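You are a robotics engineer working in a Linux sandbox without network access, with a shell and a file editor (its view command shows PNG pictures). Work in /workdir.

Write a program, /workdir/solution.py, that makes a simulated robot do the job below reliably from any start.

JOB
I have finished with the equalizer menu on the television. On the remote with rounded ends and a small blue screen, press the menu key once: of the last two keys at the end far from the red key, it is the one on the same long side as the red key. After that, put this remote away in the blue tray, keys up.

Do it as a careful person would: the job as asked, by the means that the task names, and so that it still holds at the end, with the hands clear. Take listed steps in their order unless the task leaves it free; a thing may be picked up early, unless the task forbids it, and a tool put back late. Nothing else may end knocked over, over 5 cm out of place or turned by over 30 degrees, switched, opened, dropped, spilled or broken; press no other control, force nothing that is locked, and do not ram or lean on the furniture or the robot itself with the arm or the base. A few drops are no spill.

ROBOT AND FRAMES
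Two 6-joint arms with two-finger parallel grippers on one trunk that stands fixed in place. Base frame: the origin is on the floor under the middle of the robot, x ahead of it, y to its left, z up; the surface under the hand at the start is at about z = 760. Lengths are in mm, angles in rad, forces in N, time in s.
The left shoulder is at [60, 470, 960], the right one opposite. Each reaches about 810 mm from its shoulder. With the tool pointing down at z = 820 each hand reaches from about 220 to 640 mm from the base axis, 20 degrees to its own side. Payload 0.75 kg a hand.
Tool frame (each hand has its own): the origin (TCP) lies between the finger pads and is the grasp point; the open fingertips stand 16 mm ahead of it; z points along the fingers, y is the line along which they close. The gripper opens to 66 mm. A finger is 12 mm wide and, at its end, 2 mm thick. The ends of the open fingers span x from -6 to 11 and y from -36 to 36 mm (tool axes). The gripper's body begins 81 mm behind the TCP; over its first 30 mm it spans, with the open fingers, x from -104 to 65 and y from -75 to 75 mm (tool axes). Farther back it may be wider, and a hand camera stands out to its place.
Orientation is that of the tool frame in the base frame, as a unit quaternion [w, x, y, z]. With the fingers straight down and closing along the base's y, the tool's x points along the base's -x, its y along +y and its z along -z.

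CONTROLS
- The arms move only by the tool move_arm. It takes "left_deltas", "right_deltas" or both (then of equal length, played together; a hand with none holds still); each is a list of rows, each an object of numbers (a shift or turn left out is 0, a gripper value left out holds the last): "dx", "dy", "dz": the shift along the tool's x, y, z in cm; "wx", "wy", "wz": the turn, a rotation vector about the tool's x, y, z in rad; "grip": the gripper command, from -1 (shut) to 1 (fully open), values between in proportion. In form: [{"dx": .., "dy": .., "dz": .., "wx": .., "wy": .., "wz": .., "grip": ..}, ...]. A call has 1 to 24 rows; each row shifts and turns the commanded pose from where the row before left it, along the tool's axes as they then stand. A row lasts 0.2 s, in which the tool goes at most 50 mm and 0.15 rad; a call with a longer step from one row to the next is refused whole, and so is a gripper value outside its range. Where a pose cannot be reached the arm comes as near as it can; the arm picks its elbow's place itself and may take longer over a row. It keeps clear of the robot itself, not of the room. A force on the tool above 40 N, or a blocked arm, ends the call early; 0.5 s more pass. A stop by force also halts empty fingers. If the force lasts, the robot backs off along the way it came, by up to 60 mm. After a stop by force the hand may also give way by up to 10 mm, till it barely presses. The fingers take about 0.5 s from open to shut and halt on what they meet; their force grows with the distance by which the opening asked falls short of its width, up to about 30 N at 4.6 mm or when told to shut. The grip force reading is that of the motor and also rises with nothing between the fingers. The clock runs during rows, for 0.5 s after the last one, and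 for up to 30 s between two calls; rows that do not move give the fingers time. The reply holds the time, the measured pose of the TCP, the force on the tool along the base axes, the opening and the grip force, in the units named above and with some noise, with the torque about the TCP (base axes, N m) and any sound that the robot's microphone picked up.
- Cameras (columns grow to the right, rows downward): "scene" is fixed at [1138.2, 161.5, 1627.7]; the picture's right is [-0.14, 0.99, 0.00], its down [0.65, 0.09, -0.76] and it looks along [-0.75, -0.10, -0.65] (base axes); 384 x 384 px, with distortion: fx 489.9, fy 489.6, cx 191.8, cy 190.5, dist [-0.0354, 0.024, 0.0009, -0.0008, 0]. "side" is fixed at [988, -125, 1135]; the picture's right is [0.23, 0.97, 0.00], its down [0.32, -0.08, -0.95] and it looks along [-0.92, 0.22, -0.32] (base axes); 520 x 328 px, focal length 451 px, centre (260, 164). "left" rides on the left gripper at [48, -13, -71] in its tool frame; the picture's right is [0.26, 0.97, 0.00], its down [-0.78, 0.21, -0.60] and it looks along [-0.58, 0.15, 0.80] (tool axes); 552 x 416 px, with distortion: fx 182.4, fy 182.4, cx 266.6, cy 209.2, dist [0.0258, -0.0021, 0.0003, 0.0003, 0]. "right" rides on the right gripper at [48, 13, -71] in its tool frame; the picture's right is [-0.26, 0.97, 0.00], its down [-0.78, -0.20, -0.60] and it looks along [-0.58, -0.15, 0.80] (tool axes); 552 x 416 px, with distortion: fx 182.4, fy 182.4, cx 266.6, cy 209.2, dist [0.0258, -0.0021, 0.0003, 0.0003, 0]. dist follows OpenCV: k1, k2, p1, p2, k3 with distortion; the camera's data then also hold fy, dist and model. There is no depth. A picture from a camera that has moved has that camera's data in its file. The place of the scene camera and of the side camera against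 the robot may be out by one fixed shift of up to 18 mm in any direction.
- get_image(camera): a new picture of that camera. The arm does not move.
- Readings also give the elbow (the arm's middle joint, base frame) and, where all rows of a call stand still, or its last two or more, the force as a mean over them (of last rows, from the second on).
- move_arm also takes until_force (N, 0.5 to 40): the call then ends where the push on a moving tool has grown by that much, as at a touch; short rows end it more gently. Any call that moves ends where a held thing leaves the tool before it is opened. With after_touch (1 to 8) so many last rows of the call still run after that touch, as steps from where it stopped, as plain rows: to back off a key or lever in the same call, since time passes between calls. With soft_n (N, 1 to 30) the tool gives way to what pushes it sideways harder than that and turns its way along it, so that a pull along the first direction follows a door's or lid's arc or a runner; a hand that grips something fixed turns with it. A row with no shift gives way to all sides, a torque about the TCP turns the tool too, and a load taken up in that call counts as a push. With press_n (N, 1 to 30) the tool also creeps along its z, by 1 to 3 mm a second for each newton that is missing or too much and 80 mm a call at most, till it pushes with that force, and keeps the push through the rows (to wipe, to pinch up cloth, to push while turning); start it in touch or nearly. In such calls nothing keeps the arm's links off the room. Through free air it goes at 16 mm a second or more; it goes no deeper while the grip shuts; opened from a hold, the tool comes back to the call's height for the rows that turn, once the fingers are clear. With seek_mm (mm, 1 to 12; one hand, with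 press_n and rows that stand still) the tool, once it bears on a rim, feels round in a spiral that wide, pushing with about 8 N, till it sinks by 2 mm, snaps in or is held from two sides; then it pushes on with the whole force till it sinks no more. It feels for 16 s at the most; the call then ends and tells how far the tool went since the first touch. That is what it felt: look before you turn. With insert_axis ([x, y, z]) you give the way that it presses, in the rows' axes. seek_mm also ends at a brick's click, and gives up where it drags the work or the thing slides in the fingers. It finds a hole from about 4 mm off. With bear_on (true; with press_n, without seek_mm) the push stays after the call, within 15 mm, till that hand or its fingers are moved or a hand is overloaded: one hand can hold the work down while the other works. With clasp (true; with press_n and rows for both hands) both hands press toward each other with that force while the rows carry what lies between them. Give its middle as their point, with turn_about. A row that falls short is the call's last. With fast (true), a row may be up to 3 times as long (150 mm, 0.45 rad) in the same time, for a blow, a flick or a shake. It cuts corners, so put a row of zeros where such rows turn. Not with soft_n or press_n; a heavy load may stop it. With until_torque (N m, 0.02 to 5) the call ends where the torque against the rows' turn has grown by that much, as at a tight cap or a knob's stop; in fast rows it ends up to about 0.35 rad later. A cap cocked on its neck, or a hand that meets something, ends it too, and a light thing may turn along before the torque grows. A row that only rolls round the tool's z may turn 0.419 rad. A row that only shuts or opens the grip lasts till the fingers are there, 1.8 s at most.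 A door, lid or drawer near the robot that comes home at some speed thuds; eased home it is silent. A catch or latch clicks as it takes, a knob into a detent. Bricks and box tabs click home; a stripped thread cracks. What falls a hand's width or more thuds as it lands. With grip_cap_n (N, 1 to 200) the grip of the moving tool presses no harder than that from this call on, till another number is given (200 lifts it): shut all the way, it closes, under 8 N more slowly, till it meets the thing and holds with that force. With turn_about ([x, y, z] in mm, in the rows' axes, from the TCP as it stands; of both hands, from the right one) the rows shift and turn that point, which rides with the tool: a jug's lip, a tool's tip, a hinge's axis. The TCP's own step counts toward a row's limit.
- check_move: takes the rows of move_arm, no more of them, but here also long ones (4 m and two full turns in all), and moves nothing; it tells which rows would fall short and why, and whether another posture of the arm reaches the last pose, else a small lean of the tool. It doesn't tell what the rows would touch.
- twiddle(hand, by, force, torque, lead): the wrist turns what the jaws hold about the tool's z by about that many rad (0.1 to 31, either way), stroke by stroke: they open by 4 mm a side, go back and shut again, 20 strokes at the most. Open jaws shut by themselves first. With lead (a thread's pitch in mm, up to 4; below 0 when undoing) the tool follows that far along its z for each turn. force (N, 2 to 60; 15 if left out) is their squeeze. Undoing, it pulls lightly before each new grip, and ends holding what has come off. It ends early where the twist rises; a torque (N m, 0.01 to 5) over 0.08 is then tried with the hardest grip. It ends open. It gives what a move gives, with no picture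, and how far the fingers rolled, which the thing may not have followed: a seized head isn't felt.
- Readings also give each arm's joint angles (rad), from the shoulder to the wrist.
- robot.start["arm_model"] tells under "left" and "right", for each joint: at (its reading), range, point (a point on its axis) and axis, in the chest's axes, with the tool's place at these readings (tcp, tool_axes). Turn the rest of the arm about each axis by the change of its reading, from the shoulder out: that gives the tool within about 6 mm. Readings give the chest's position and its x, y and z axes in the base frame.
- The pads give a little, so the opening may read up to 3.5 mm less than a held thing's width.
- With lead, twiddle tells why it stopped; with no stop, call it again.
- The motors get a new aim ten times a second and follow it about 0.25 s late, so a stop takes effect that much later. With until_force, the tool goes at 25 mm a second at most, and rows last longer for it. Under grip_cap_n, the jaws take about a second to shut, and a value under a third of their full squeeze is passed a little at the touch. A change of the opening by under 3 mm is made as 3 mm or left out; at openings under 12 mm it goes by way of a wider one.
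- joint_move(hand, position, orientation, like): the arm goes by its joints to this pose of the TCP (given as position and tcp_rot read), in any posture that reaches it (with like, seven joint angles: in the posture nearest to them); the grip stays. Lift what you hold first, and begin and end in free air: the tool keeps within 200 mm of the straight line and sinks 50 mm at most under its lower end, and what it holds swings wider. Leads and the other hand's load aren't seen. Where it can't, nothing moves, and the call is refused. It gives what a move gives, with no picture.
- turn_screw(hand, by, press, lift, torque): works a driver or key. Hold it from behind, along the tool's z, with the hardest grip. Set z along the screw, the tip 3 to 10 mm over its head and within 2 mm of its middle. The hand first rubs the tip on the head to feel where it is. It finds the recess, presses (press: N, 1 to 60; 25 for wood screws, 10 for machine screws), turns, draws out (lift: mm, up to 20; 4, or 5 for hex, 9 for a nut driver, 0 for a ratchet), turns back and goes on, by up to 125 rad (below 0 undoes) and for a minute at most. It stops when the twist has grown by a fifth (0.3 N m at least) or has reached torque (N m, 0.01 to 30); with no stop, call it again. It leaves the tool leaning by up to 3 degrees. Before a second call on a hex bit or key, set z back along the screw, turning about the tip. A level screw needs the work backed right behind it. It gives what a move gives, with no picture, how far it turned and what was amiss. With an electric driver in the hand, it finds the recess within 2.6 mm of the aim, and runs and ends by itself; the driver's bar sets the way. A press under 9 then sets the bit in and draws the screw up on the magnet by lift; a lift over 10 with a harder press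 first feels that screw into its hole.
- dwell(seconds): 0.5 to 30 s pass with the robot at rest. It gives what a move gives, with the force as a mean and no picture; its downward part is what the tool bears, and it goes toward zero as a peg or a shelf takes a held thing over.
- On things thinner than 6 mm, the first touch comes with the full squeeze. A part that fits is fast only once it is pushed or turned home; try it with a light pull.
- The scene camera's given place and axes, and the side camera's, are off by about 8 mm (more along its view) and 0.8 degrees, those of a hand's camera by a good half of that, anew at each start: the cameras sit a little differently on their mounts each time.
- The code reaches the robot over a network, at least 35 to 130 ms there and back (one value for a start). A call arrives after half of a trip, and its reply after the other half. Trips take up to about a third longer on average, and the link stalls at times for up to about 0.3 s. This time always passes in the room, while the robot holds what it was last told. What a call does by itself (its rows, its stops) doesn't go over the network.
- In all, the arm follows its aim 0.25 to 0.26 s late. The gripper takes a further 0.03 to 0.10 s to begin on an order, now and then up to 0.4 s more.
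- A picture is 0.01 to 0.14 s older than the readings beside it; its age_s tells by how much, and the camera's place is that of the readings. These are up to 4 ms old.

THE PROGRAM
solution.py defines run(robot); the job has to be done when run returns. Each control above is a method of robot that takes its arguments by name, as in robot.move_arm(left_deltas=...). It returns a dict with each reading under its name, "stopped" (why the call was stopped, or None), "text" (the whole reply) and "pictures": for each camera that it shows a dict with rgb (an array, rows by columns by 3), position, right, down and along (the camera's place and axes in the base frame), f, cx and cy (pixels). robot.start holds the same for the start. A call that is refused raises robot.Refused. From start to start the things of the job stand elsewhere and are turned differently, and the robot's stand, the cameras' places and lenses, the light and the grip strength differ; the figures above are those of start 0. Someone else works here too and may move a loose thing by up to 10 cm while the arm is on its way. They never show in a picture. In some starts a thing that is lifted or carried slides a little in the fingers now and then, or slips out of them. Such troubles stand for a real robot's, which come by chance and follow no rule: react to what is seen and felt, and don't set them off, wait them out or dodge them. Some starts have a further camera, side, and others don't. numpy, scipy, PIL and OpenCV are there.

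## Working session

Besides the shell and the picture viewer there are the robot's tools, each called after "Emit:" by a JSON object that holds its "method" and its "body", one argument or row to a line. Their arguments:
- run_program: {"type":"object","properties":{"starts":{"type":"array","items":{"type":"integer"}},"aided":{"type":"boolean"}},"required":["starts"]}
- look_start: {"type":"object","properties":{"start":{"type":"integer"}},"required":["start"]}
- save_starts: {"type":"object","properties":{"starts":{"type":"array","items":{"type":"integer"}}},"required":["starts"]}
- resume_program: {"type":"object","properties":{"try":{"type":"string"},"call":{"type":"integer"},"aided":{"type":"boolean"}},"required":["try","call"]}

Start 0 reads:
t: 0.0
left_position: [337.5, 108.2, 998.5]
left_tcp_rot: [-0.004, 0.001, 1.0, 0.005]
left_contact_force: [-0.3, 0.1, 0.1]
left_wrist_torque: [-0.03, 0.0, 0.01]
left_opening: 66.0
left_grip_force: 0.0
left_joint angles: [0.916, 0.351, 0.0, 1.295, 0.0, 1.508, 0.915]
left_elbow: [157.1, 344.1, 1221.1]
right_position: [314.4, -163.7, 1065.7]
right_tcp_rot: [-0.002, 0.0, 1.0, -0.005]
right_contact_force: [0.2, 0.5, -0.3]
right_wrist_torque: [0.04, -0.02, -0.01]
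right_opening: 66.0
right_grip_force: 0.0
right_joint angles: [0.88, 0.141, 0.0, 1.375, -0.002, 1.639, 0.878]
right_elbow: [124.0, -392.0, 1249.1]
chest position: [-0.1, -0.1, 959.9]
chest axes: [[1.0, -0.0002, 0.0], [0.0002, 1.0, 0.0], [0.0, 0.0, 1.0]]
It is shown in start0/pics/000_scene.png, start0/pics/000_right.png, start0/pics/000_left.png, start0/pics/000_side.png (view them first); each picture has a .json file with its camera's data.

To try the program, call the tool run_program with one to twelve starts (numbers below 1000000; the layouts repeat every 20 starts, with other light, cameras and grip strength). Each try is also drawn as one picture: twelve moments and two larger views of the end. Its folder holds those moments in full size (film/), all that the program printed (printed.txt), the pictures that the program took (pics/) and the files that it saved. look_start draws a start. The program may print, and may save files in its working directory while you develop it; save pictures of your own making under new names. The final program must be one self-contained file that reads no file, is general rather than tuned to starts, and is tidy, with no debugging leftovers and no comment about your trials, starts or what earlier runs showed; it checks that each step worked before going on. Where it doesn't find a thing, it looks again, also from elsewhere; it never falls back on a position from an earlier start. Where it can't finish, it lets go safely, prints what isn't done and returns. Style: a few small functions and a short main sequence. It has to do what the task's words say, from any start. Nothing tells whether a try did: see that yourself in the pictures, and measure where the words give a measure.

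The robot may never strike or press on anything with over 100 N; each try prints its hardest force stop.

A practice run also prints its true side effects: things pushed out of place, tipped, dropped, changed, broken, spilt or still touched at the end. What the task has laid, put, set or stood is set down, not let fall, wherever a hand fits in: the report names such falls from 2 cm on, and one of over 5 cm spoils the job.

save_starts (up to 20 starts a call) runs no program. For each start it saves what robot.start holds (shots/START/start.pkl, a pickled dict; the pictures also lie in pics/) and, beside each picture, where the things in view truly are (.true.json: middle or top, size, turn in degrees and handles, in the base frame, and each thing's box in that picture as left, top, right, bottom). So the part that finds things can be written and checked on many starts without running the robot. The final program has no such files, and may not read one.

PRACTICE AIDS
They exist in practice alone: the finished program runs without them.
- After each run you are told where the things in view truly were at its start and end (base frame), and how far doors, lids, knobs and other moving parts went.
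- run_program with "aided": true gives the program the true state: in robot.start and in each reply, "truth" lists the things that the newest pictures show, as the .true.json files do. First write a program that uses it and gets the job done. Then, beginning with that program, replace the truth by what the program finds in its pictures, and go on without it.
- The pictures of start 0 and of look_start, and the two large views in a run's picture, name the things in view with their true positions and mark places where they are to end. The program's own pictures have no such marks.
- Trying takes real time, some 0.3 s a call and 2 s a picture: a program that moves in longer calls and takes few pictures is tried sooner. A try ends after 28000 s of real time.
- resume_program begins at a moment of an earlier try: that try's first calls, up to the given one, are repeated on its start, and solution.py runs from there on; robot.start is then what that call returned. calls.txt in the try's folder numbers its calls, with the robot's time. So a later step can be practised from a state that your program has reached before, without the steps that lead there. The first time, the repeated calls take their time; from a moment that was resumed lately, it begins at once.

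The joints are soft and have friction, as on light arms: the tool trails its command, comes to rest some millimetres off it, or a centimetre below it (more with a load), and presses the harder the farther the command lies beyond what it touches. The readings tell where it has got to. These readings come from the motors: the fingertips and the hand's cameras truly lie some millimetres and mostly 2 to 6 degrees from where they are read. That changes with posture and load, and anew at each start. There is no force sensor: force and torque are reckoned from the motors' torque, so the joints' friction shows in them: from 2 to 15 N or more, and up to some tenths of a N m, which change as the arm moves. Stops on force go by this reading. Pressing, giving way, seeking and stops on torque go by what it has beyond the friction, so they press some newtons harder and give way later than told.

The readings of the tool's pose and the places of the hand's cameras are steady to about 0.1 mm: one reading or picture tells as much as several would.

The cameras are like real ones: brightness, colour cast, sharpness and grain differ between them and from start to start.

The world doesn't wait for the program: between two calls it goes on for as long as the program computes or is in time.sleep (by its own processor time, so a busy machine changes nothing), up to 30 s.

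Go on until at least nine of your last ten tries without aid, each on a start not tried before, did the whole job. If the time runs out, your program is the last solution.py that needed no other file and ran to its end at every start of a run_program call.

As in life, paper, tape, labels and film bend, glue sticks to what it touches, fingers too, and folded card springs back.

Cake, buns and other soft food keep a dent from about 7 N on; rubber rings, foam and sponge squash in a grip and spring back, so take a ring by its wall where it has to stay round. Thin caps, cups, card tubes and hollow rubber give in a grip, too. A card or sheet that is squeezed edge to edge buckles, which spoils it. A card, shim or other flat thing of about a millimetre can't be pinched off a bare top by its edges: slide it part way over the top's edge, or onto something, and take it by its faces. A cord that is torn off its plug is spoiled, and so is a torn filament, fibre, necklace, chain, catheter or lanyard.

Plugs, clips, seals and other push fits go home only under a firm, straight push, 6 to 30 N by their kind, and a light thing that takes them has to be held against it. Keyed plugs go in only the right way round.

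```bash
cd /workdir && ls -laR . | head -60 && nproc && free -g && python3 -V && pip list 2>/dev/null
```

```text
.:
total 16
drwxr-xr-x  4 agent agent 4096 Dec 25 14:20 .
drwxr-xr-x 22 root  root  4096 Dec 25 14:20 ..
drwxr-xr-x  2 agent agent 4096 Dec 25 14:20 pics
drwxr-xr-x  3 agent agent 4096 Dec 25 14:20 start0

./pics:
total 8
drwxr-xr-x 2 agent agent 4096 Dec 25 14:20 .
drwxr-xr-x 4 agent agent 4096 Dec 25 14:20 ..

./start0:
total 12
drwxr-xr-x 3 agent agent 4096 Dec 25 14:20 .
drwxr-xr-x 4 agent agent 4096 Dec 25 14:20 ..
drwxr-xr-x 2 agent agent 4096 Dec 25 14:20 pics

./start0/pics:
total 1172
drwxr-xr-x 2 agent agent   4096 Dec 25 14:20 .
drwxr-xr-x 3 agent agent   4096 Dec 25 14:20 ..
-rw-r--r-- 1 agent agent    272 Jan  1  1970 000_left.json
-rw-r--r-- 1 agent agent 353495 Jan  1  1970 000_left.png
-rw-r--r-- 1 agent agent    277 Jan  1  1970 000_right.json
-rw-r--r-- 1 agent agent 352820 Jan  1  1970 000_right.png
-rw-r--r-- 1 agent agent    275 Jan  1  1970 000_scene.json
-rw-r--r-- 1 agent agent 196600 Jan  1  1970 000_scene.png
-rw-r--r-- 1 agent agent    194 Jan  1  1970 000_side.json
-rw-r--r-- 1 agent agent 265203 Jan  1  1970 000_side.png
2
               total        used        free      shared  buff/cache   available
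Mem:               3           0           3           0           0           3
Swap:              0           0           0
Python 3.13.15
```

View /workdir/start0/pics/000_scene.png

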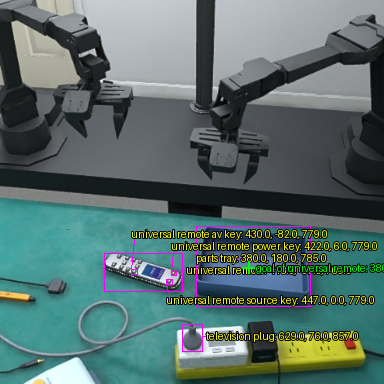

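View /workdir/start0/pics/000_right.png

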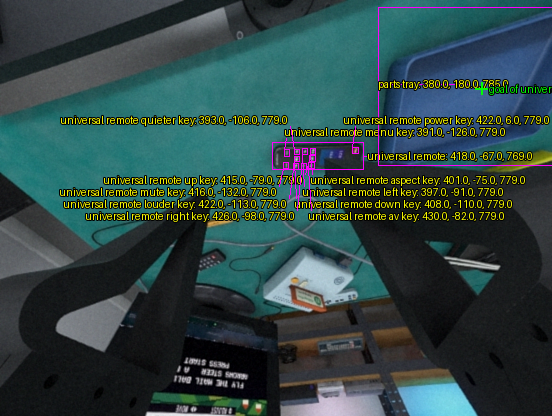

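View /workdir/start0/pics/000_left.png

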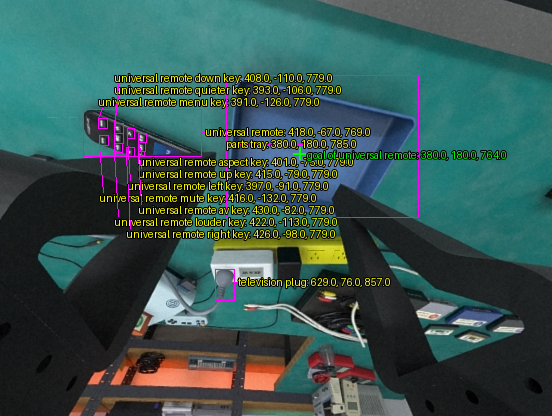

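View /workdir/start0/pics/000_side.png

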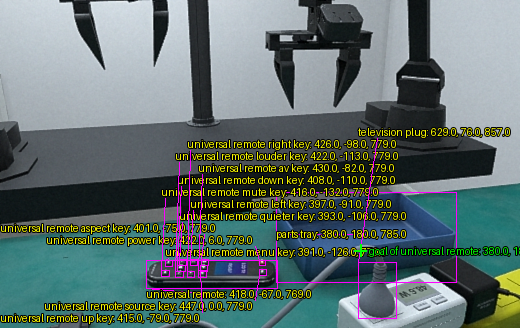

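Emit:
{"method": "save_starts", "body": {
  "starts": [0,1,2,3,4,5,6,7,8,9,10,11,12,13,14,15,16,17,18,19]
}}

```text
shots/0: start.pkl, pics/000_scene.true.json, pics/000_right.true.json, pics/000_left.true.json, pics/000_side.true.json
shots/1: start.pkl, pics/000_scene.true.json, pics/000_right.true.json, pics/000_left.true.json, pics/000_side.true.json
shots/2: start.pkl, pics/000_scene.true.json, pics/000_right.true.json, pics/000_left.true.json, pics/000_side.true.json
shots/3: start.pkl, pics/000_scene.true.json, pics/000_right.true.json, pics/000_left.true.json, pics/000_side.true.json
shots/4: start.pkl, pics/000_scene.true.json, pics/000_right.true.json, pics/000_left.true.json, pics/000_side.true.json
shots/5: start.pkl, pics/000_scene.true.json, pics/000_right.true.json, pics/000_left.true.json, pics/000_side.true.json
shots/6: start.pkl, pics/000_scene.true.json, pics/000_right.true.json, pics/000_left.true.json, pics/000_side.true.json
shots/7: start.pkl, pics/000_scene.true.json, pics/000_right.true.json, pics/000_left.true.json, pics/000_side.true.json
shots/8: start.pkl, pics/000_scene.true.json, pics/000_right.true.json, pics/000_left.true.json, pics/000_side.true.json
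shots/9: start.pkl, pics/000_scene.true.json, pics/000_right.true.json, pics/000_left.true.json, pics/000_side.true.json
shots/10: start.pkl, pics/000_scene.true.json, pics/000_right.true.json, pics/000_left.true.json, pics/000_side.true.json
shots/11: start.pkl, pics/000_scene.true.json, pics/000_right.true.json, pics/000_left.true.json, pics/000_side.true.json
shots/12: start.pkl, pics/000_scene.true.json, pics/000_right.true.json, pics/000_left.true.json, pics/000_side.true.json
shots/13: start.pkl, pics/000_scene.true.json, pics/000_right.true.json, pics/000_left.true.json, pics/000_side.true.json
shots/14: start.pkl, pics/000_scene.true.json, pics/000_right.true.json, pics/000_left.true.json, pics/000_side.true.json
shots/15: start.pkl, pics/000_scene.true.json, pics/000_right.true.json, pics/000_left.true.json, pics/000_side.true.json
shots/16: start.pkl, pics/000_scene.true.json, pics/000_right.true.json, pics/000_left.true.json, pics/000_side.true.json
shots/17: start.pkl, pics/000_scene.true.json, pics/000_right.true.json, pics/000_left.true.json, pics/000_side.true.json
shots/18: start.pkl, pics/000_scene.true.json, pics/000_right.true.json, pics/000_left.true.json, pics/000_side.true.json
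shots/19: start.pkl, pics/000_scene.true.json, pics/000_right.true.json, pics/000_left.true.json, pics/000_side.true.json
```

```bash
cd /workdir && cat start0/pics/*.json; python3 -c "
import numpy, scipy, cv2, PIL; print(numpy.__version__, scipy.__version__, cv2.__version__, PIL.__version__)"; python3 -c "import torch" ; python3 -c "import matplotlib"; python3 -c "import sklearn"; which gcc g++ cc
```

```text
{"position": [290.6, 94.8, 1070.0], "right": [-0.2549, 0.9669, 0.0111], "down": [0.7803, 0.199, 0.5929], "along": [0.5711, 0.1598, -0.8052], "f": 182.4, "cx": 266.6, "cy": 209.2, "fy": 182.4, "dist": [0.0258, -0.0021, 0.0003, 0.0003, 0], "model": "radial", "age_s": 0.103}{"position": [265.5, -149.4, 1137.0], "right": [0.2544, 0.9671, -0.0127], "down": [0.7802, -0.1974, 0.5937], "along": [0.5716, -0.1609, -0.8046], "f": 182.4, "cx": 266.6, "cy": 209.2, "fy": 182.4, "dist": [0.0258, -0.0021, 0.0003, 0.0003, 0], "model": "radial", "age_s": 0.107}{"position": [1138.2, 161.5, 1627.7], "right": [-0.1378, 0.9905, 0.0], "down": [0.6457, 0.0898, -0.7583], "along": [-0.7511, -0.1045, -0.6519], "f": 489.9, "cx": 191.8, "cy": 190.5, "fy": 489.6, "dist": [-0.0354, 0.024, 0.0009, -0.0008, 0], "model": "radial", "age_s": 0.086}{"position": [988.0, -125.0, 1135.0], "right": [0.2315, 0.9728, 0.0], "down": [0.316, -0.0752, -0.9458], "along": [-0.9201, 0.219, -0.3248], "f": 450.6, "cx": 260.0, "cy": 164.0, "age_s": 0.107}2.3.5 1.16.1 4.12.0 12.3.0Traceback (most recent call last):
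  File "<string>", line 1, in <module>
    import torch
ModuleNotFoundError: No module named 'torch'
Traceback (most recent call last):
  File "<string>", line 1, in <module>
    import matplotlib
ModuleNotFoundError: No module named 'matplotlib'
Traceback (most recent call last):
  File "<string>", line 1, in <module>
    import sklearn
ModuleNotFoundError: No module named 'sklearn'
which: no gcc in (/usr/local/sbin:/usr/local/bin:/usr/sbin:/usr/bin:/sbin:/bin)
which: no g++ in (/usr/local/sbin:/usr/local/bin:/usr/sbin:/usr/bin:/sbin:/bin)
which: no cc in (/usr/local/sbin:/usr/local/bin:/usr/sbin:/usr/bin:/sbin:/bin)
```

```bash
cd /workdir && ls -R shots/0 && cat shots/0/pics/000_scene.true.json; echo; cat shots/0/pics/000_right.true.json; python3 -c "
import pickle,pprint
s=pickle.load(open('shots/0/start.pkl','rb'))
for k,v in s.items():
    if k=='pictures':
        for c,p in v.items(): print(c,{a:(b if a!='rgb' else b.shape) for a,b in p.items()})
    else: print(k); pprint.pprint(v,width=200)
"
```

```text
shots/0:
pics
start.pkl

shots/0/pics:
000_left.json
000_left.png
000_left.true.json
000_right.json
000_right.png
000_right.true.json
000_scene.json
000_scene.png
000_scene.true.json
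000_side.json
000_side.png
000_side.true.json
{"time_s": 0.0, "things": [{"name": "universal remote menu key", "centre": [391.0, -126.0, 779.0], "moves": "slides", "axis": [0.0, 0.0, -1.0], "now": -0.0, "shut_open": [0.0, 1.0]}, {"name": "universal remote", "centre": [418.0, -67.0, 769.0], "size": [50.0, 184.0, 18.0], "yaw": -13.0, "tilt": 0, "foot_top_z": [760.0, 778.0], "box": [104, 253, 182, 291]}, {"name": "blue parts tray", "top": [380.0, 180.0, 764.0], "size": [156.0, 224.0], "yaw": 0.0}, {"name": "parts tray", "centre": [380.0, 180.0, 785.0], "size": [170.0, 240.0, 50.0], "yaw": 0.0, "tilt": 0, "foot_top_z": [760.0, 810.0], "box": [196, 226, 310, 306]}, {"name": "universal remote power key", "centre": [422.0, 6.0, 779.0], "moves": "slides", "axis": [0.0, 0.0, -1.0], "now": -0.0, "shut_open": [0.0, 1.0], "box": [171, 271, 176, 275]}, {"name": "universal remote source key", "centre": [447.0, 0.0, 779.0], "moves": "slides", "axis": [0.0, 0.0, -1.0], "now": -0.0, "shut_open": [0.0, 1.0], "box": [166, 279, 172, 284]}, {"name": "universal remote aspect key", "centre": [401.0, -75.0, 779.0], "moves": "slides", "axis": [0.0, 0.0, -1.0], "now": -0.0, "shut_open": [0.0, 1.0]}, {"name": "universal remote up key", "centre": [415.0, -79.0, 779.0], "moves": "slides", "axis": [0.0, 0.0, -1.0], "now": -0.0, "shut_open": [0.0, 1.0]}, {"name": "universal remote quieter key", "centre": [393.0, -106.0, 779.0], "moves": "slides", "axis": [0.0, 0.0, -1.0], "now": -0.0, "shut_open": [0.0, 1.0]}, {"name": "universal remote left key", "centre": [397.0, -91.0, 779.0], "moves": "slides", "axis": [0.0, 0.0, -1.0], "now": -0.0, "shut_open": [0.0, 1.0]}, {"name": "universal remote mute key", "centre": [416.0, -132.0, 779.0], "moves": "slides", "axis": [0.0, 0.0, -1.0], "now": -0.0, "shut_open":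 [0.0, 1.0]}, {"name": "universal remote down key", "centre": [408.0, -110.0, 779.0], "moves": "slides", "axis": [0.0, 0.0, -1.0], "now": -0.0, "shut_open": [0.0, 1.0]}, {"name": "universal remote av key", "centre": [430.0, -82.0, 779.0], "moves": "slides", "axis": [0.0, 0.0, -1.0], "now": -0.0, "shut_open": [0.0, 1.0], "box": [131, 269, 137, 274]}, {"name": "universal remote louder key", "centre": [422.0, -113.0, 779.0], "moves": "slides", "axis": [0.0, 0.0, -1.0], "now": -0.0, "shut_open": [0.0, 1.0]}, {"name": "universal remote right key", "centre": [426.0, -98.0, 779.0], "moves": "slides", "axis": [0.0, 0.0, -1.0], "now": -0.0, "shut_open": [0.0, 1.0]}, {"name": "television plug", "centre": [629.0, 76.0, 857.0], "size": [37.0, 37.0, 66.0], "yaw": -78.0, "tilt": 0, "foot_top_z": [824.0, 890.0], "box": [182, 324, 202, 351]}]}
{"time_s": 0.0, "things": [{"name": "universal remote menu key", "centre": [391.0, -126.0, 779.0], "moves": "slides", "axis": [0.0, 0.0, -1.0], "now": -0.0, "shut_open": [0.0, 1.0], "box": [284, 149, 289, 156]}, {"name": "universal remote", "centre": [418.0, -67.0, 769.0], "size": [50.0, 184.0, 18.0], "yaw": -13.0, "tilt": 0, "foot_top_z": [760.0, 778.0], "box": [272, 142, 363, 169]}, {"name": "blue parts tray", "top": [380.0, 180.0, 764.0], "size": [156.0, 224.0], "yaw": 0.0}, {"name": "parts tray", "centre": [380.0, 180.0, 785.0], "size": [170.0, 240.0, 50.0], "yaw": 0.0, "tilt": 0, "foot_top_z": [760.0, 810.0], "box": [378, 7, 558, 165]}, {"name": "universal remote power key", "centre": [422.0, 6.0, 779.0], "moves": "slides", "axis": [0.0, 0.0, -1.0], "now": -0.0, "shut_open": [0.0, 1.0], "box": [352, 147, 358, 153]}, {"name": "universal remote source key", "centre": [447.0, 0.0, 779.0], "moves": "slides", "axis": [0.0, 0.0, -1.0], "now": -0.0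, "shut_open": [0.0, 1.0]}, {"name": "universal remote aspect key", "centre": [401.0, -75.0, 779.0], "moves": "slides", "axis": [0.0, 0.0, -1.0], "now": -0.0, "shut_open": [0.0, 1.0], "box": [310, 148, 315, 154]}, {"name": "universal remote up key", "centre": [415.0, -79.0, 779.0], "moves": "slides", "axis": [0.0, 0.0, -1.0], "now": -0.0, "shut_open": [0.0, 1.0], "box": [309, 155, 315, 161]}, {"name": "universal remote quieter key", "centre": [393.0, -106.0, 779.0], "moves": "slides", "axis": [0.0, 0.0, -1.0], "now": -0.0, "shut_open": [0.0, 1.0], "box": [294, 149, 299, 154]}, {"name": "universal remote left key", "centre": [397.0, -91.0, 779.0], "moves": "slides", "axis": [0.0, 0.0, -1.0], "now": -0.0, "shut_open": [0.0, 1.0], "box": [302, 148, 307, 154]}, {"name": "universal remote mute key", "centre": [416.0, -132.0, 779.0], "moves": "slides", "axis": [0.0, 0.0, -1.0], "now": -0.0, "shut_open": [0.0, 1.0], "box": [283, 162, 288, 168]}, {"name": "universal remote down key", "centre": [408.0, -110.0, 779.0], "moves": "slides", "axis": [0.0, 0.0, -1.0], "now": -0.0, "shut_open": [0.0, 1.0], "box": [294, 156, 299, 161]}, {"name": "universal remote av key", "centre": [430.0, -82.0, 779.0], "moves": "slides", "axis": [0.0, 0.0, -1.0], "now": -0.0, "shut_open": [0.0, 1.0], "box": [308, 162, 314, 168]}, {"name": "universal remote louder key", "centre": [422.0, -113.0, 779.0], "moves": "slides", "axis": [0.0, 0.0, -1.0], "now": -0.0, "shut_open": [0.0, 1.0], "box": [293, 163, 298, 169]}, {"name": "universal remote right key", "centre": [426.0, -98.0, 779.0], "moves": "slides", "axis": [0.0, 0.0, -1.0], "now": -0.0, "shut_open": [0.0, 1.0], "box": [301, 163, 306, 169]}, {"name": "television plug", "centre": [629.0, 76.0, 857.0], "size": [37.0, 37.0, 66.0], "yaw": -78.0, "tilt":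 0, "foot_top_z": [824.0, 890.0]}]}stopped
None
text
('t: 0.0\n'
 'left_position: [337.5, 108.2, 998.5]\n'
 'left_tcp_rot: [-0.004, 0.001, 1.0, 0.005]\n'
 'left_contact_force: [-0.3, 0.1, 0.1]\n'
 'left_wrist_torque: [-0.03, 0.0, 0.01]\n'
 'left_opening: 66.0\n'
 'left_grip_force: 0.0\n'
 'left_joint angles: [0.916, 0.351, 0.0, 1.295, 0.0, 1.508, 0.915]\n'
 'left_elbow: [157.1, 344.1, 1221.1]\n'
 'right_position: [314.4, -163.7, 1065.7]\n'
 'right_tcp_rot: [-0.002, 0.0, 1.0, -0.005]\n'
 'right_contact_force: [0.2, 0.5, -0.3]\n'
 'right_wrist_torque: [0.04, -0.02, -0.01]\n'
 'right_opening: 66.0\n'
 'right_grip_force: 0.0\n'
 'right_joint angles: [0.88, 0.141, 0.0, 1.375, -0.002, 1.639, 0.878]\n'
 'right_elbow: [124.0, -392.0, 1249.1]\n'
 'chest position: [-0.1, -0.1, 959.9]\n'
 'chest axes: [[1.0, -0.0002, 0.0], [0.0002, 1.0, 0.0], [0.0, 0.0, 1.0]]')
t
0.0
left_position
[337.5, 108.2, 998.5]
left_tcp_rot
[-0.004, 0.001, 1.0, 0.005]
left_contact_force
[-0.3, 0.1, 0.1]
left_wrist_torque
[-0.03, 0.0, 0.01]
left_opening
66.0
left_grip_force
0.0
left_joint angles
[0.916, 0.351, 0.0, 1.295, 0.0, 1.508, 0.915]
left_elbow
[157.1, 344.1, 1221.1]
right_position
[314.4, -163.7, 1065.7]
right_tcp_rot
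[-0.002, 0.0, 1.0, -0.005]
right_contact_force
[0.2, 0.5, -0.3]
right_wrist_torque
[0.04, -0.02, -0.01]
right_opening
66.0
right_grip_force
0.0
right_joint angles
[0.88, 0.141, 0.0, 1.375, -0.002, 1.639, 0.878]
right_elbow
[124.0, -392.0, 1249.1]
chest position
[-0.1, -0.1, 959.9]
chest axes
[[1.0, -0.0002, 0.0], [0.0002, 1.0, 0.0], [0.0, 0.0, 1.0]]
scene {'position': array([1138.2,  161.5, 1627.7]), 'right': array([-0.1378,  0.9905,  0.    ]), 'down': array([ 0.6457,  0.0898, -0.7583]), 'along': array([-0.7511, -0.1045, -0.6519]), 'f': 489.9, 'cx': 191.8, 'cy': 190.5, 'fy': 489.6, 'dist': array([-0.0354,  0.024 ,  0.0009, -0.0008,  0.    ]), 'model': 'radial', 'age_s': 0.086, 'rgb': (384, 384, 3)}
right {'position': array([ 265.5, -149.4, 1137. ]), 'right': array([ 0.2544,  0.9671, -0.0127]), 'down': array([ 0.7802, -0.1974,  0.5937]), 'along': array([ 0.5716, -0.1609, -0.8046]), 'f': 182.4, 'cx': 266.6, 'cy': 209.2, 'fy': 182.4, 'dist': array([ 0.0258, -0.0021,  0.0003,  0.0003,  0.    ]), 'model': 'radial', 'age_s': 0.107, 'rgb': (416, 552, 3)}
left {'position': array([ 290.6,   94.8, 1070. ]), 'right': array([-0.2549,  0.9669,  0.0111]), 'down': array([0.7803, 0.199 , 0.5929]), 'along': array([ 0.5711,  0.1598, -0.8052]), 'f': 182.4, 'cx': 266.6, 'cy': 209.2, 'fy': 182.4, 'dist': array([ 0.0258, -0.0021,  0.0003,  0.0003,  0.    ]), 'model': 'radial', 'age_s': 0.103, 'rgb': (416, 552, 3)}
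side {'position': array([ 988., -125., 1135.]), 'right': array([0.2315, 0.9728, 0.    ]), 'down': array([ 0.316 , -0.0752, -0.9458]), 'along': array([-0.9201,  0.219 , -0.3248]), 'f': 450.6, 'cx': 260.0, 'cy': 164.0, 'age_s': 0.107, 'rgb': (328, 520, 3)}
arm_model
{'left': {'at': [0.91665, 0.35133, 0.0, 1.29538, -0.00052, 1.50762, 0.91403],
          'axis': [[0.0, 0.0, -1.0], [0.7935, 0.6085, 0.0], [0.0, 0.0, 0.0], [0.7935, 0.6085, 0.0], [-0.6068, 0.7913, 0.0758], [0.7936, 0.6085, 0.0005], [0.0073, -0.0104, 0.9999]],
          'point': [[60.0, 470.0, -48.0], [60.0, 470.0, 0.0], [60.0, 470.0, 0.0], [156.9, 343.7, 261.2], [278.2, 185.4, 246.0], [338.9, 106.3, 238.4], [338.1, 107.4, 133.7]],
          'range': [[-3.05433, 3.05433], [-1.81514, 1.22173], [0.0, 0.0], [0.03491, 3.10669], [-3.05433, 3.05433], [-1.8326, 2.19911], [-3.05433, 3.05433]],
          'slides': [False, False, False, False, False, False, False],
          'tcp': [337.5, 108.4, 38.7],
          'tool_axes': [[-1.0, 0.0018, 0.0065], [0.0019, 0.9999, 0.0104], [-0.0065, 0.0104, -0.9999]]},
 'right': {'at': [0.87895, 0.14067, 0.0, 1.37462, -0.00175, 1.63852, 0.8772],
           'axis': [[0.0, 0.0, 1.0], [-0.7701, 0.6379, 0.0], [0.0, 0.0, 0.0], [-0.7701, 0.6379, 0.0], [0.637, 0.7689, 0.0553], [-0.77, 0.638, -0.0017], [-0.0065, -0.0106, -0.9999]],
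           'point': [[60.0, -470.0, -48.1], [60.0, -470.0, 0.0], [60.0, -470.0, 0.0], [124.5, -392.2, 288.7], [251.9, -238.4, 299.7], [315.5, -161.5, 305.3], [314.9, -162.6, 200.5]],
           'range': [[-3.05433, 3.05433], [-1.81514, 1.22173], [0.0, 0.0], [0.03491, 3.10669], [-3.05433, 3.05433], [-1.8326, 2.19911], [-3.05433, 3.05433]],
           'slides': [False, False, False, False, False, False, False],
           'tcp': [314.3, -163.6, 105.6],
           'tool_axes': [[-1.0, -0.0008, 0.0058], [-0.0008, 0.9999, -0.0106], [-0.0057, -0.0106, -0.9999]]}}
```

```bash
cd /workdir && mkdir -p dev && cat > dev/overview.py <<'E'
import pickle, json, numpy as np, cv2, glob
for cam in ['scene','right','left','side']:
    ims=[]
    for i in range(20):
        s=pickle.load(open(f'shots/{i}/start.pkl','rb'))
        p=s['pictures'].get(cam)
        im=cv2.cvtColor(p['rgb'],cv2.COLOR_RGB2BGR) if p else np.zeros_like(ims[0])
        cv2.putText(im,str(i),(5,20),0,0.7,(0,255,255),2)
        ims.append(im)
    cols=5 if cam=='scene' else 4
    cv2.imwrite(f'dev/ov_{cam}.png',np.vstack([np.hstack(ims[r*cols:r*cols+cols]) for r in range(20//cols)]))
for i in range(20):
    th={}
    for f in glob.glob(f'shots/{i}/pics/*.true.json'):
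        for t in json.load(open(f))['things']: th[t['name']]=t
    s=pickle.load(open(f'shots/{i}/start.pkl','rb'))
    print(i,s['left_position'],s['right_position'],s['pictures']['scene']['position'],s['pictures']['scene']['f'],s['pictures']['left']['f'],s['arm_model']['left']['point'][1],s['chest position'])
    for n,t in th.items():
        if 'key' not in n or 'menu' in n or 'power' in n: print('   ',n,t.get('centre',t.get('top')),t.get('size'),t.get('yaw'))
E
python3 dev/overview.py
```

```text
0 [337.5, 108.2, 998.5] [314.4, -163.7, 1065.7] [1138.2  161.5 1627.7] 489.9 182.4 [60.0, 470.0, 0.0] [-0.1, -0.1, 959.9]
    universal remote menu key [391.0, -126.0, 779.0] None None
    universal remote [418.0, -67.0, 769.0] [50.0, 184.0, 18.0] -13.0
    blue parts tray [380.0, 180.0, 764.0] [156.0, 224.0] 0.0
    parts tray [380.0, 180.0, 785.0] [170.0, 240.0, 50.0] 0.0
    universal remote power key [422.0, 6.0, 779.0] None None
    television plug [629.0, 76.0, 857.0] [37.0, 37.0, 66.0] -78.0
1 [384.1, 165.2, 987.5] [332.5, -122.1, 982.8] [-120.5  438.1 1405. ] 450.9 182.4 [60.0, 470.0, 0.0] [-0.0, -0.1, 959.9]
    universal remote menu key [341.0, -120.0, 779.0] None None
    universal remote [339.0, -55.0, 769.0] [50.0, 184.0, 18.0] 14.0
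    blue parts tray [380.0, 180.0, 764.0] [156.0, 224.0] 0.0
    parts tray [380.0, 180.0, 785.0] [170.0, 240.0, 50.0] 0.0
    universal remote power key [309.0, 12.0, 779.0] None None
    power adapter [598.0, 203.0, 811.0] [48.0, 64.0, 62.0] -78.0
2 [310.1, 171.8, 1082.3] [317.2, -158.0, 1030.0] [ 577.3 -388.9 1440.4] 413.0 182.4 [60.0, 470.0, 0.0] [0.3, 0.2, 959.9]
    universal remote menu key [335.0, -108.0, 779.0] None None
    universal remote [383.0, -64.0, 769.0] [50.0, 184.0, 18.0] -36.0
    blue parts tray [430.0, 180.0, 764.0] [156.0, 224.0] 0.0
    universal remote power key [415.0, 2.0, 779.0] None None
    parts tray [430.0, 180.0, 785.0] [170.0, 240.0, 50.0] 0.0
    light pen plug [536.0, -249.0, 767.0] [34.0, 14.0, 44.0] 0.0
3 [333.9, 117.2, 996.6] [315.9, -159.5, 1037.3] [1129.2  356.9 1626. ] 489.9 182.4 [60.0, 470.0, 0.0] [-0.1, -0.2, 960.1]
    universal remote menu key [443.0, -130.0, 779.0] None None
    universal remote [413.0, -72.0, 769.0] [50.0, 184.0, 18.0] 39.0
    blue parts tray [480.0, 180.0, 764.0] [156.0, 224.0] 0.0
    universal remote power key [357.0, -24.0, 779.0] None None
    parts tray [480.0, 180.0, 785.0] [170.0, 240.0, 50.0] 0.0
    light pen plug [586.0, -249.0, 767.0] [34.0, 14.0, 44.0] 0.0
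4 [348.2, 63.0, 979.4] [345.7, -236.2, 1065.2] [-152.3 -456.9 1299.6] 402.3 182.4 [60.0, 470.0, 0.0] [-0.0, -0.0, 959.9]
    universal remote menu key [333.0, -198.0, 779.0] None None
    universal remote [349.0, -135.0, 769.0] [50.0, 184.0, 18.0] -3.0
    blue parts tray [380.0, 180.0, 764.0] [156.0, 224.0] 0.0
    universal remote power key [339.0, -63.0, 779.0] None None
    parts tray [380.0, 180.0, 785.0] [170.0, 240.0, 50.0] 0.0
    television plug [629.0, 76.0, 857.0] [37.0, 37.0, 66.0] -78.0
5 [280.9, 74.7, 1078.8] [357.0, -218.8, 1069.0] [ 798.1  193.2 1428.6] 478.8 182.4 [60.0, 470.0, 0.0] [-0.0, 0.0, 959.9]
    universal remote menu key [392.0, -166.0, 779.0] None None
    universal remote [386.0, -101.0, 769.0] [50.0, 184.0, 18.0] 16.0
    blue parts tray [430.0, 130.0, 764.0] [156.0, 224.0] 0.0
    universal remote power key [353.0, -36.0, 779.0] None None
    parts tray [430.0, 130.0, 785.0] [170.0, 240.0, 50.0] 0.0
    light pen plug [536.0, -299.0, 767.0] [34.0, 14.0, 44.0] 0.0
6 [319.2, 412.5, 1002.6] [288.1, 25.3, 958.9] [1094.5 -253.8 1519.3] 489.9 182.4 [60.0, 470.0, 0.0] [-0.0, 0.0, 959.9]
    universal remote menu key [323.0, 26.0, 779.0] None None
    universal remote [291.0, 83.0, 769.0] [50.0, 184.0, 18.0] 40.0
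    blue parts tray [380.0, 380.0, 764.0] [156.0, 224.0] 0.0
    universal remote power key [234.0, 129.0, 779.0] None None
    parts tray [380.0, 380.0, 785.0] [170.0, 240.0, 50.0] 0.0
    light pen plug [486.0, -49.0, 767.0] [34.0, 14.0, 44.0] 0.0
7 [313.9, 164.6, 1050.1] [346.6, -69.3, 990.7] [ 822.3  374.3 1356.2] 489.9 182.4 [60.0, 470.0, 0.0] [-0.0, 0.1, 960.1]
    universal remote menu key [377.0, -85.0, 779.0] None None
    universal remote [386.0, -20.0, 769.0] [50.0, 184.0, 18.0] 4.0
    blue parts tray [380.0, 230.0, 764.0] [156.0, 224.0] 0.0
    universal remote power key [369.0, 51.0, 779.0] None None
    parts tray [380.0, 230.0, 785.0] [170.0, 240.0, 50.0] 0.0
    light pen plug [486.0, -199.0, 767.0] [34.0, 14.0, 44.0] 0.0
8 [332.7, 121.2, 995.3] [354.1, -222.5, 1044.8] [1260.8   23.6 1587.4] 489.9 182.4 [60.0, 470.0, 0.0] [0.1, -0.2, 960.1]
    universal remote menu key [434.0, -223.0, 779.0] None None
    universal remote [428.0, -158.0, 769.0] [50.0, 184.0, 18.0] 17.0
    blue parts tray [480.0, 180.0, 764.0] [156.0, 224.0] 0.0
    parts tray [480.0, 180.0, 785.0] [170.0, 240.0, 50.0] 0.0
    universal remote power key [395.0, -93.0, 779.0] None None
    light pen plug [586.0, -249.0, 767.0] [34.0, 14.0, 44.0] 0.0
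9 [338.1, 105.0, 983.3] [322.4, -145.6, 1032.8] [ 714.2  251.8 1490. ] 489.9 182.4 [60.0, 470.0, 0.0] [0.1, 0.0, 959.9]
    universal remote menu key [367.0, -136.0, 779.0] None None
    universal remote [359.0, -71.0, 769.0] [50.0, 184.0, 18.0] 18.0
    blue parts tray [380.0, 180.0, 764.0] [156.0, 224.0] 0.0
    parts tray [380.0, 180.0, 785.0] [170.0, 240.0, 50.0] 0.0
    universal remote power key [324.0, -7.0, 779.0] None None
    television plug [629.0, 76.0, 857.0] [37.0, 37.0, 66.0] -78.0
10 [341.9, 91.3, 985.2] [367.2, -199.8, 984.1] [-142.5 -337.1 1349.6] 449.7 182.4 [60.0, 470.0, 0.0] [-0.1, -0.2, 960.1]
    universal remote menu key [442.0, -172.0, 779.0] None None
    universal remote [424.0, -109.0, 769.0] [50.0, 184.0, 18.0] 27.0
    blue parts tray [430.0, 130.0, 764.0] [156.0, 224.0] 0.0
    parts tray [430.0, 130.0, 785.0] [170.0, 240.0, 50.0] 0.0
    universal remote power key [380.0, -51.0, 779.0] None None
    light pen plug [536.0, -299.0, 767.0] [34.0, 14.0, 44.0] 0.0
11 [276.5, 87.8, 1079.6] [360.6, -210.9, 1006.0] [ -46.9 -390.4 1417.2] 453.0 182.4 [60.0, 470.0, 0.0] [0.0, -0.1, 960.1]
    universal remote menu key [437.0, -180.0, 779.0] None None
    universal remote [402.0, -125.0, 769.0] [50.0, 184.0, 18.0] 44.0
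    blue parts tray [430.0, 130.0, 764.0] [156.0, 224.0] 0.0
    universal remote power key [342.0, -83.0, 779.0] None None
    light pen plug [536.0, -299.0, 767.0] [34.0, 14.0, 44.0] 0.0
    parts tray [430.0, 130.0, 785.0] [170.0, 240.0, 50.0] 0.0
12 [334.6, 115.8, 989.7] [372.3, -190.5, 986.5] [ 268.8  640.2 1314.6] 432.0 182.4 [60.0, 470.0, 0.0] [0.1, 0.0, 959.9]
    universal remote menu key [449.0, -194.0, 779.0] None None
    universal remote [466.0, -131.0, 769.0] [50.0, 184.0, 18.0] -3.0
    blue parts tray [430.0, 130.0, 764.0] [156.0, 224.0] 0.0
    parts tray [430.0, 130.0, 785.0] [170.0, 240.0, 50.0] 0.0
    universal remote power key [457.0, -58.0, 779.0] None None
    light pen plug [536.0, -299.0, 767.0] [34.0, 14.0, 44.0] 0.0
13 [332.4, 122.9, 1013.8] [323.5, -143.7, 1038.8] [ 925.6  -71.5 1346.5] 489.9 182.4 [60.0, 470.0, 0.0] [-0.0, 0.0, 960.0]
    universal remote menu key [440.0, -159.0, 779.0] None None
    universal remote [404.0, -104.0, 769.0] [50.0, 184.0, 18.0] 45.0
    blue parts tray [430.0, 130.0, 764.0] [156.0, 224.0] 0.0
    parts tray [430.0, 130.0, 785.0] [170.0, 240.0, 50.0] 0.0
    universal remote power key [344.0, -62.0, 779.0] None None
    power adapter [648.0, 153.0, 811.0] [48.0, 64.0, 62.0] -78.0
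14 [343.8, 84.5, 1001.1] [365.9, -201.9, 1031.0] [ 713.3  246.4 1541.7] 473.9 182.4 [60.0, 470.0, 0.0] [-0.2, 0.0, 960.1]
    universal remote menu key [393.0, -138.0, 779.0] None None
    universal remote [450.0, -106.0, 769.0] [50.0, 184.0, 18.0] -49.0
    blue parts tray [430.0, 130.0, 764.0] [156.0, 224.0] 0.0
    parts tray [430.0, 130.0, 785.0] [170.0, 240.0, 50.0] 0.0
    universal remote power key [496.0, -49.0, 779.0] None None
    light pen plug [536.0, -299.0, 767.0] [34.0, 14.0, 44.0] 0.0
15 [333.1, 117.8, 1001.6] [272.6, -99.5, 1061.9] [1004.   650.2 1586.6] 489.9 182.4 [60.0, 470.0, 0.0] [0.1, 0.1, 959.9]
    universal remote menu key [383.0, -102.0, 779.0] None None
    universal remote [437.0, -65.0, 769.0] [50.0, 184.0, 18.0] -44.0
    blue parts tray [430.0, 180.0, 764.0] [156.0, 224.0] 0.0
    parts tray [430.0, 180.0, 785.0] [170.0, 240.0, 50.0] 0.0
    universal remote power key [478.0, -4.0, 779.0] None None
    power adapter [648.0, 204.0, 811.0] [48.0, 64.0, 62.0] -78.0
16 [331.7, 124.8, 1011.8] [310.2, -170.1, 1052.2] [ 788.3 -334.5 1353.9] 436.0 182.4 [60.0, 470.0, 0.0] [0.0, -0.0, 960.1]
    universal remote menu key [375.0, -160.0, 779.0] None None
    universal remote [405.0, -102.0, 769.0] [50.0, 184.0, 18.0] -16.0
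    blue parts tray [430.0, 130.0, 764.0] [156.0, 224.0] 0.0
    parts tray [430.0, 130.0, 785.0] [170.0, 240.0, 50.0] 0.0
    universal remote power key [412.0, -29.0, 779.0] None None
    power adapter [648.0, 153.0, 811.0] [48.0, 64.0, 62.0] -78.0
17 [401.9, 404.2, 1063.7] [287.5, 31.9, 957.6] [ 712.3 -283.2 1408.2] 380.9 182.4 [60.0, 470.0, 0.0] [0.0, -0.1, 960.0]
    universal remote menu key [381.0, -6.0, 779.0] None None
    universal remote [390.0, 59.0, 769.0] [50.0, 184.0, 18.0] 4.0
    blue parts tray [380.0, 480.0, 764.0] [156.0, 224.0] 0.0
    universal remote power key [372.0, 130.0, 779.0] None None
    light pen plug [486.0, 51.0, 767.0] [34.0, 14.0, 44.0] 0.0
    parts tray [380.0, 480.0, 785.0] [170.0, 240.0, 50.0] 0.0
18 [267.4, 113.1, 1077.2] [455.8, -285.6, 1000.1] [1041.9  105.9 1801.3] 489.9 182.4 [60.0, 470.0, 0.0] [-0.1, 0.0, 959.8]
    universal remote menu key [421.0, -180.0, 779.0] None None
    universal remote [395.0, -120.0, 769.0] [50.0, 184.0, 18.0] 35.0
    blue parts tray [480.0, 180.0, 764.0] [156.0, 224.0] 0.0
    light pen plug [586.0, -249.0, 767.0] [34.0, 14.0, 44.0] 0.0
    light pen [626.0, -345.0, 767.0] [130.0, 14.0, 14.0] -90.0
    universal remote power key [343.0, -69.0, 779.0] None None
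19 [284.6, 55.4, 1073.5] [354.3, -222.1, 1014.2] [-311.2 -432.6 1708.5] 489.9 182.4 [60.0, 470.0, 0.0] [0.0, 0.0, 960.1]
    universal remote menu key [353.0, -177.0, 779.0] None None
    universal remote [340.0, -113.0, 769.0] [50.0, 184.0, 18.0] 23.0
    blue parts tray [380.0, 130.0, 764.0] [156.0, 224.0] 0.0
    light pen plug [486.0, -299.0, 767.0] [34.0, 14.0, 44.0] 0.0
    universal remote power key [300.0, -52.0, 779.0] None None
    parts tray [380.0, 130.0, 785.0] [170.0, 240.0, 50.0] 0.0
```

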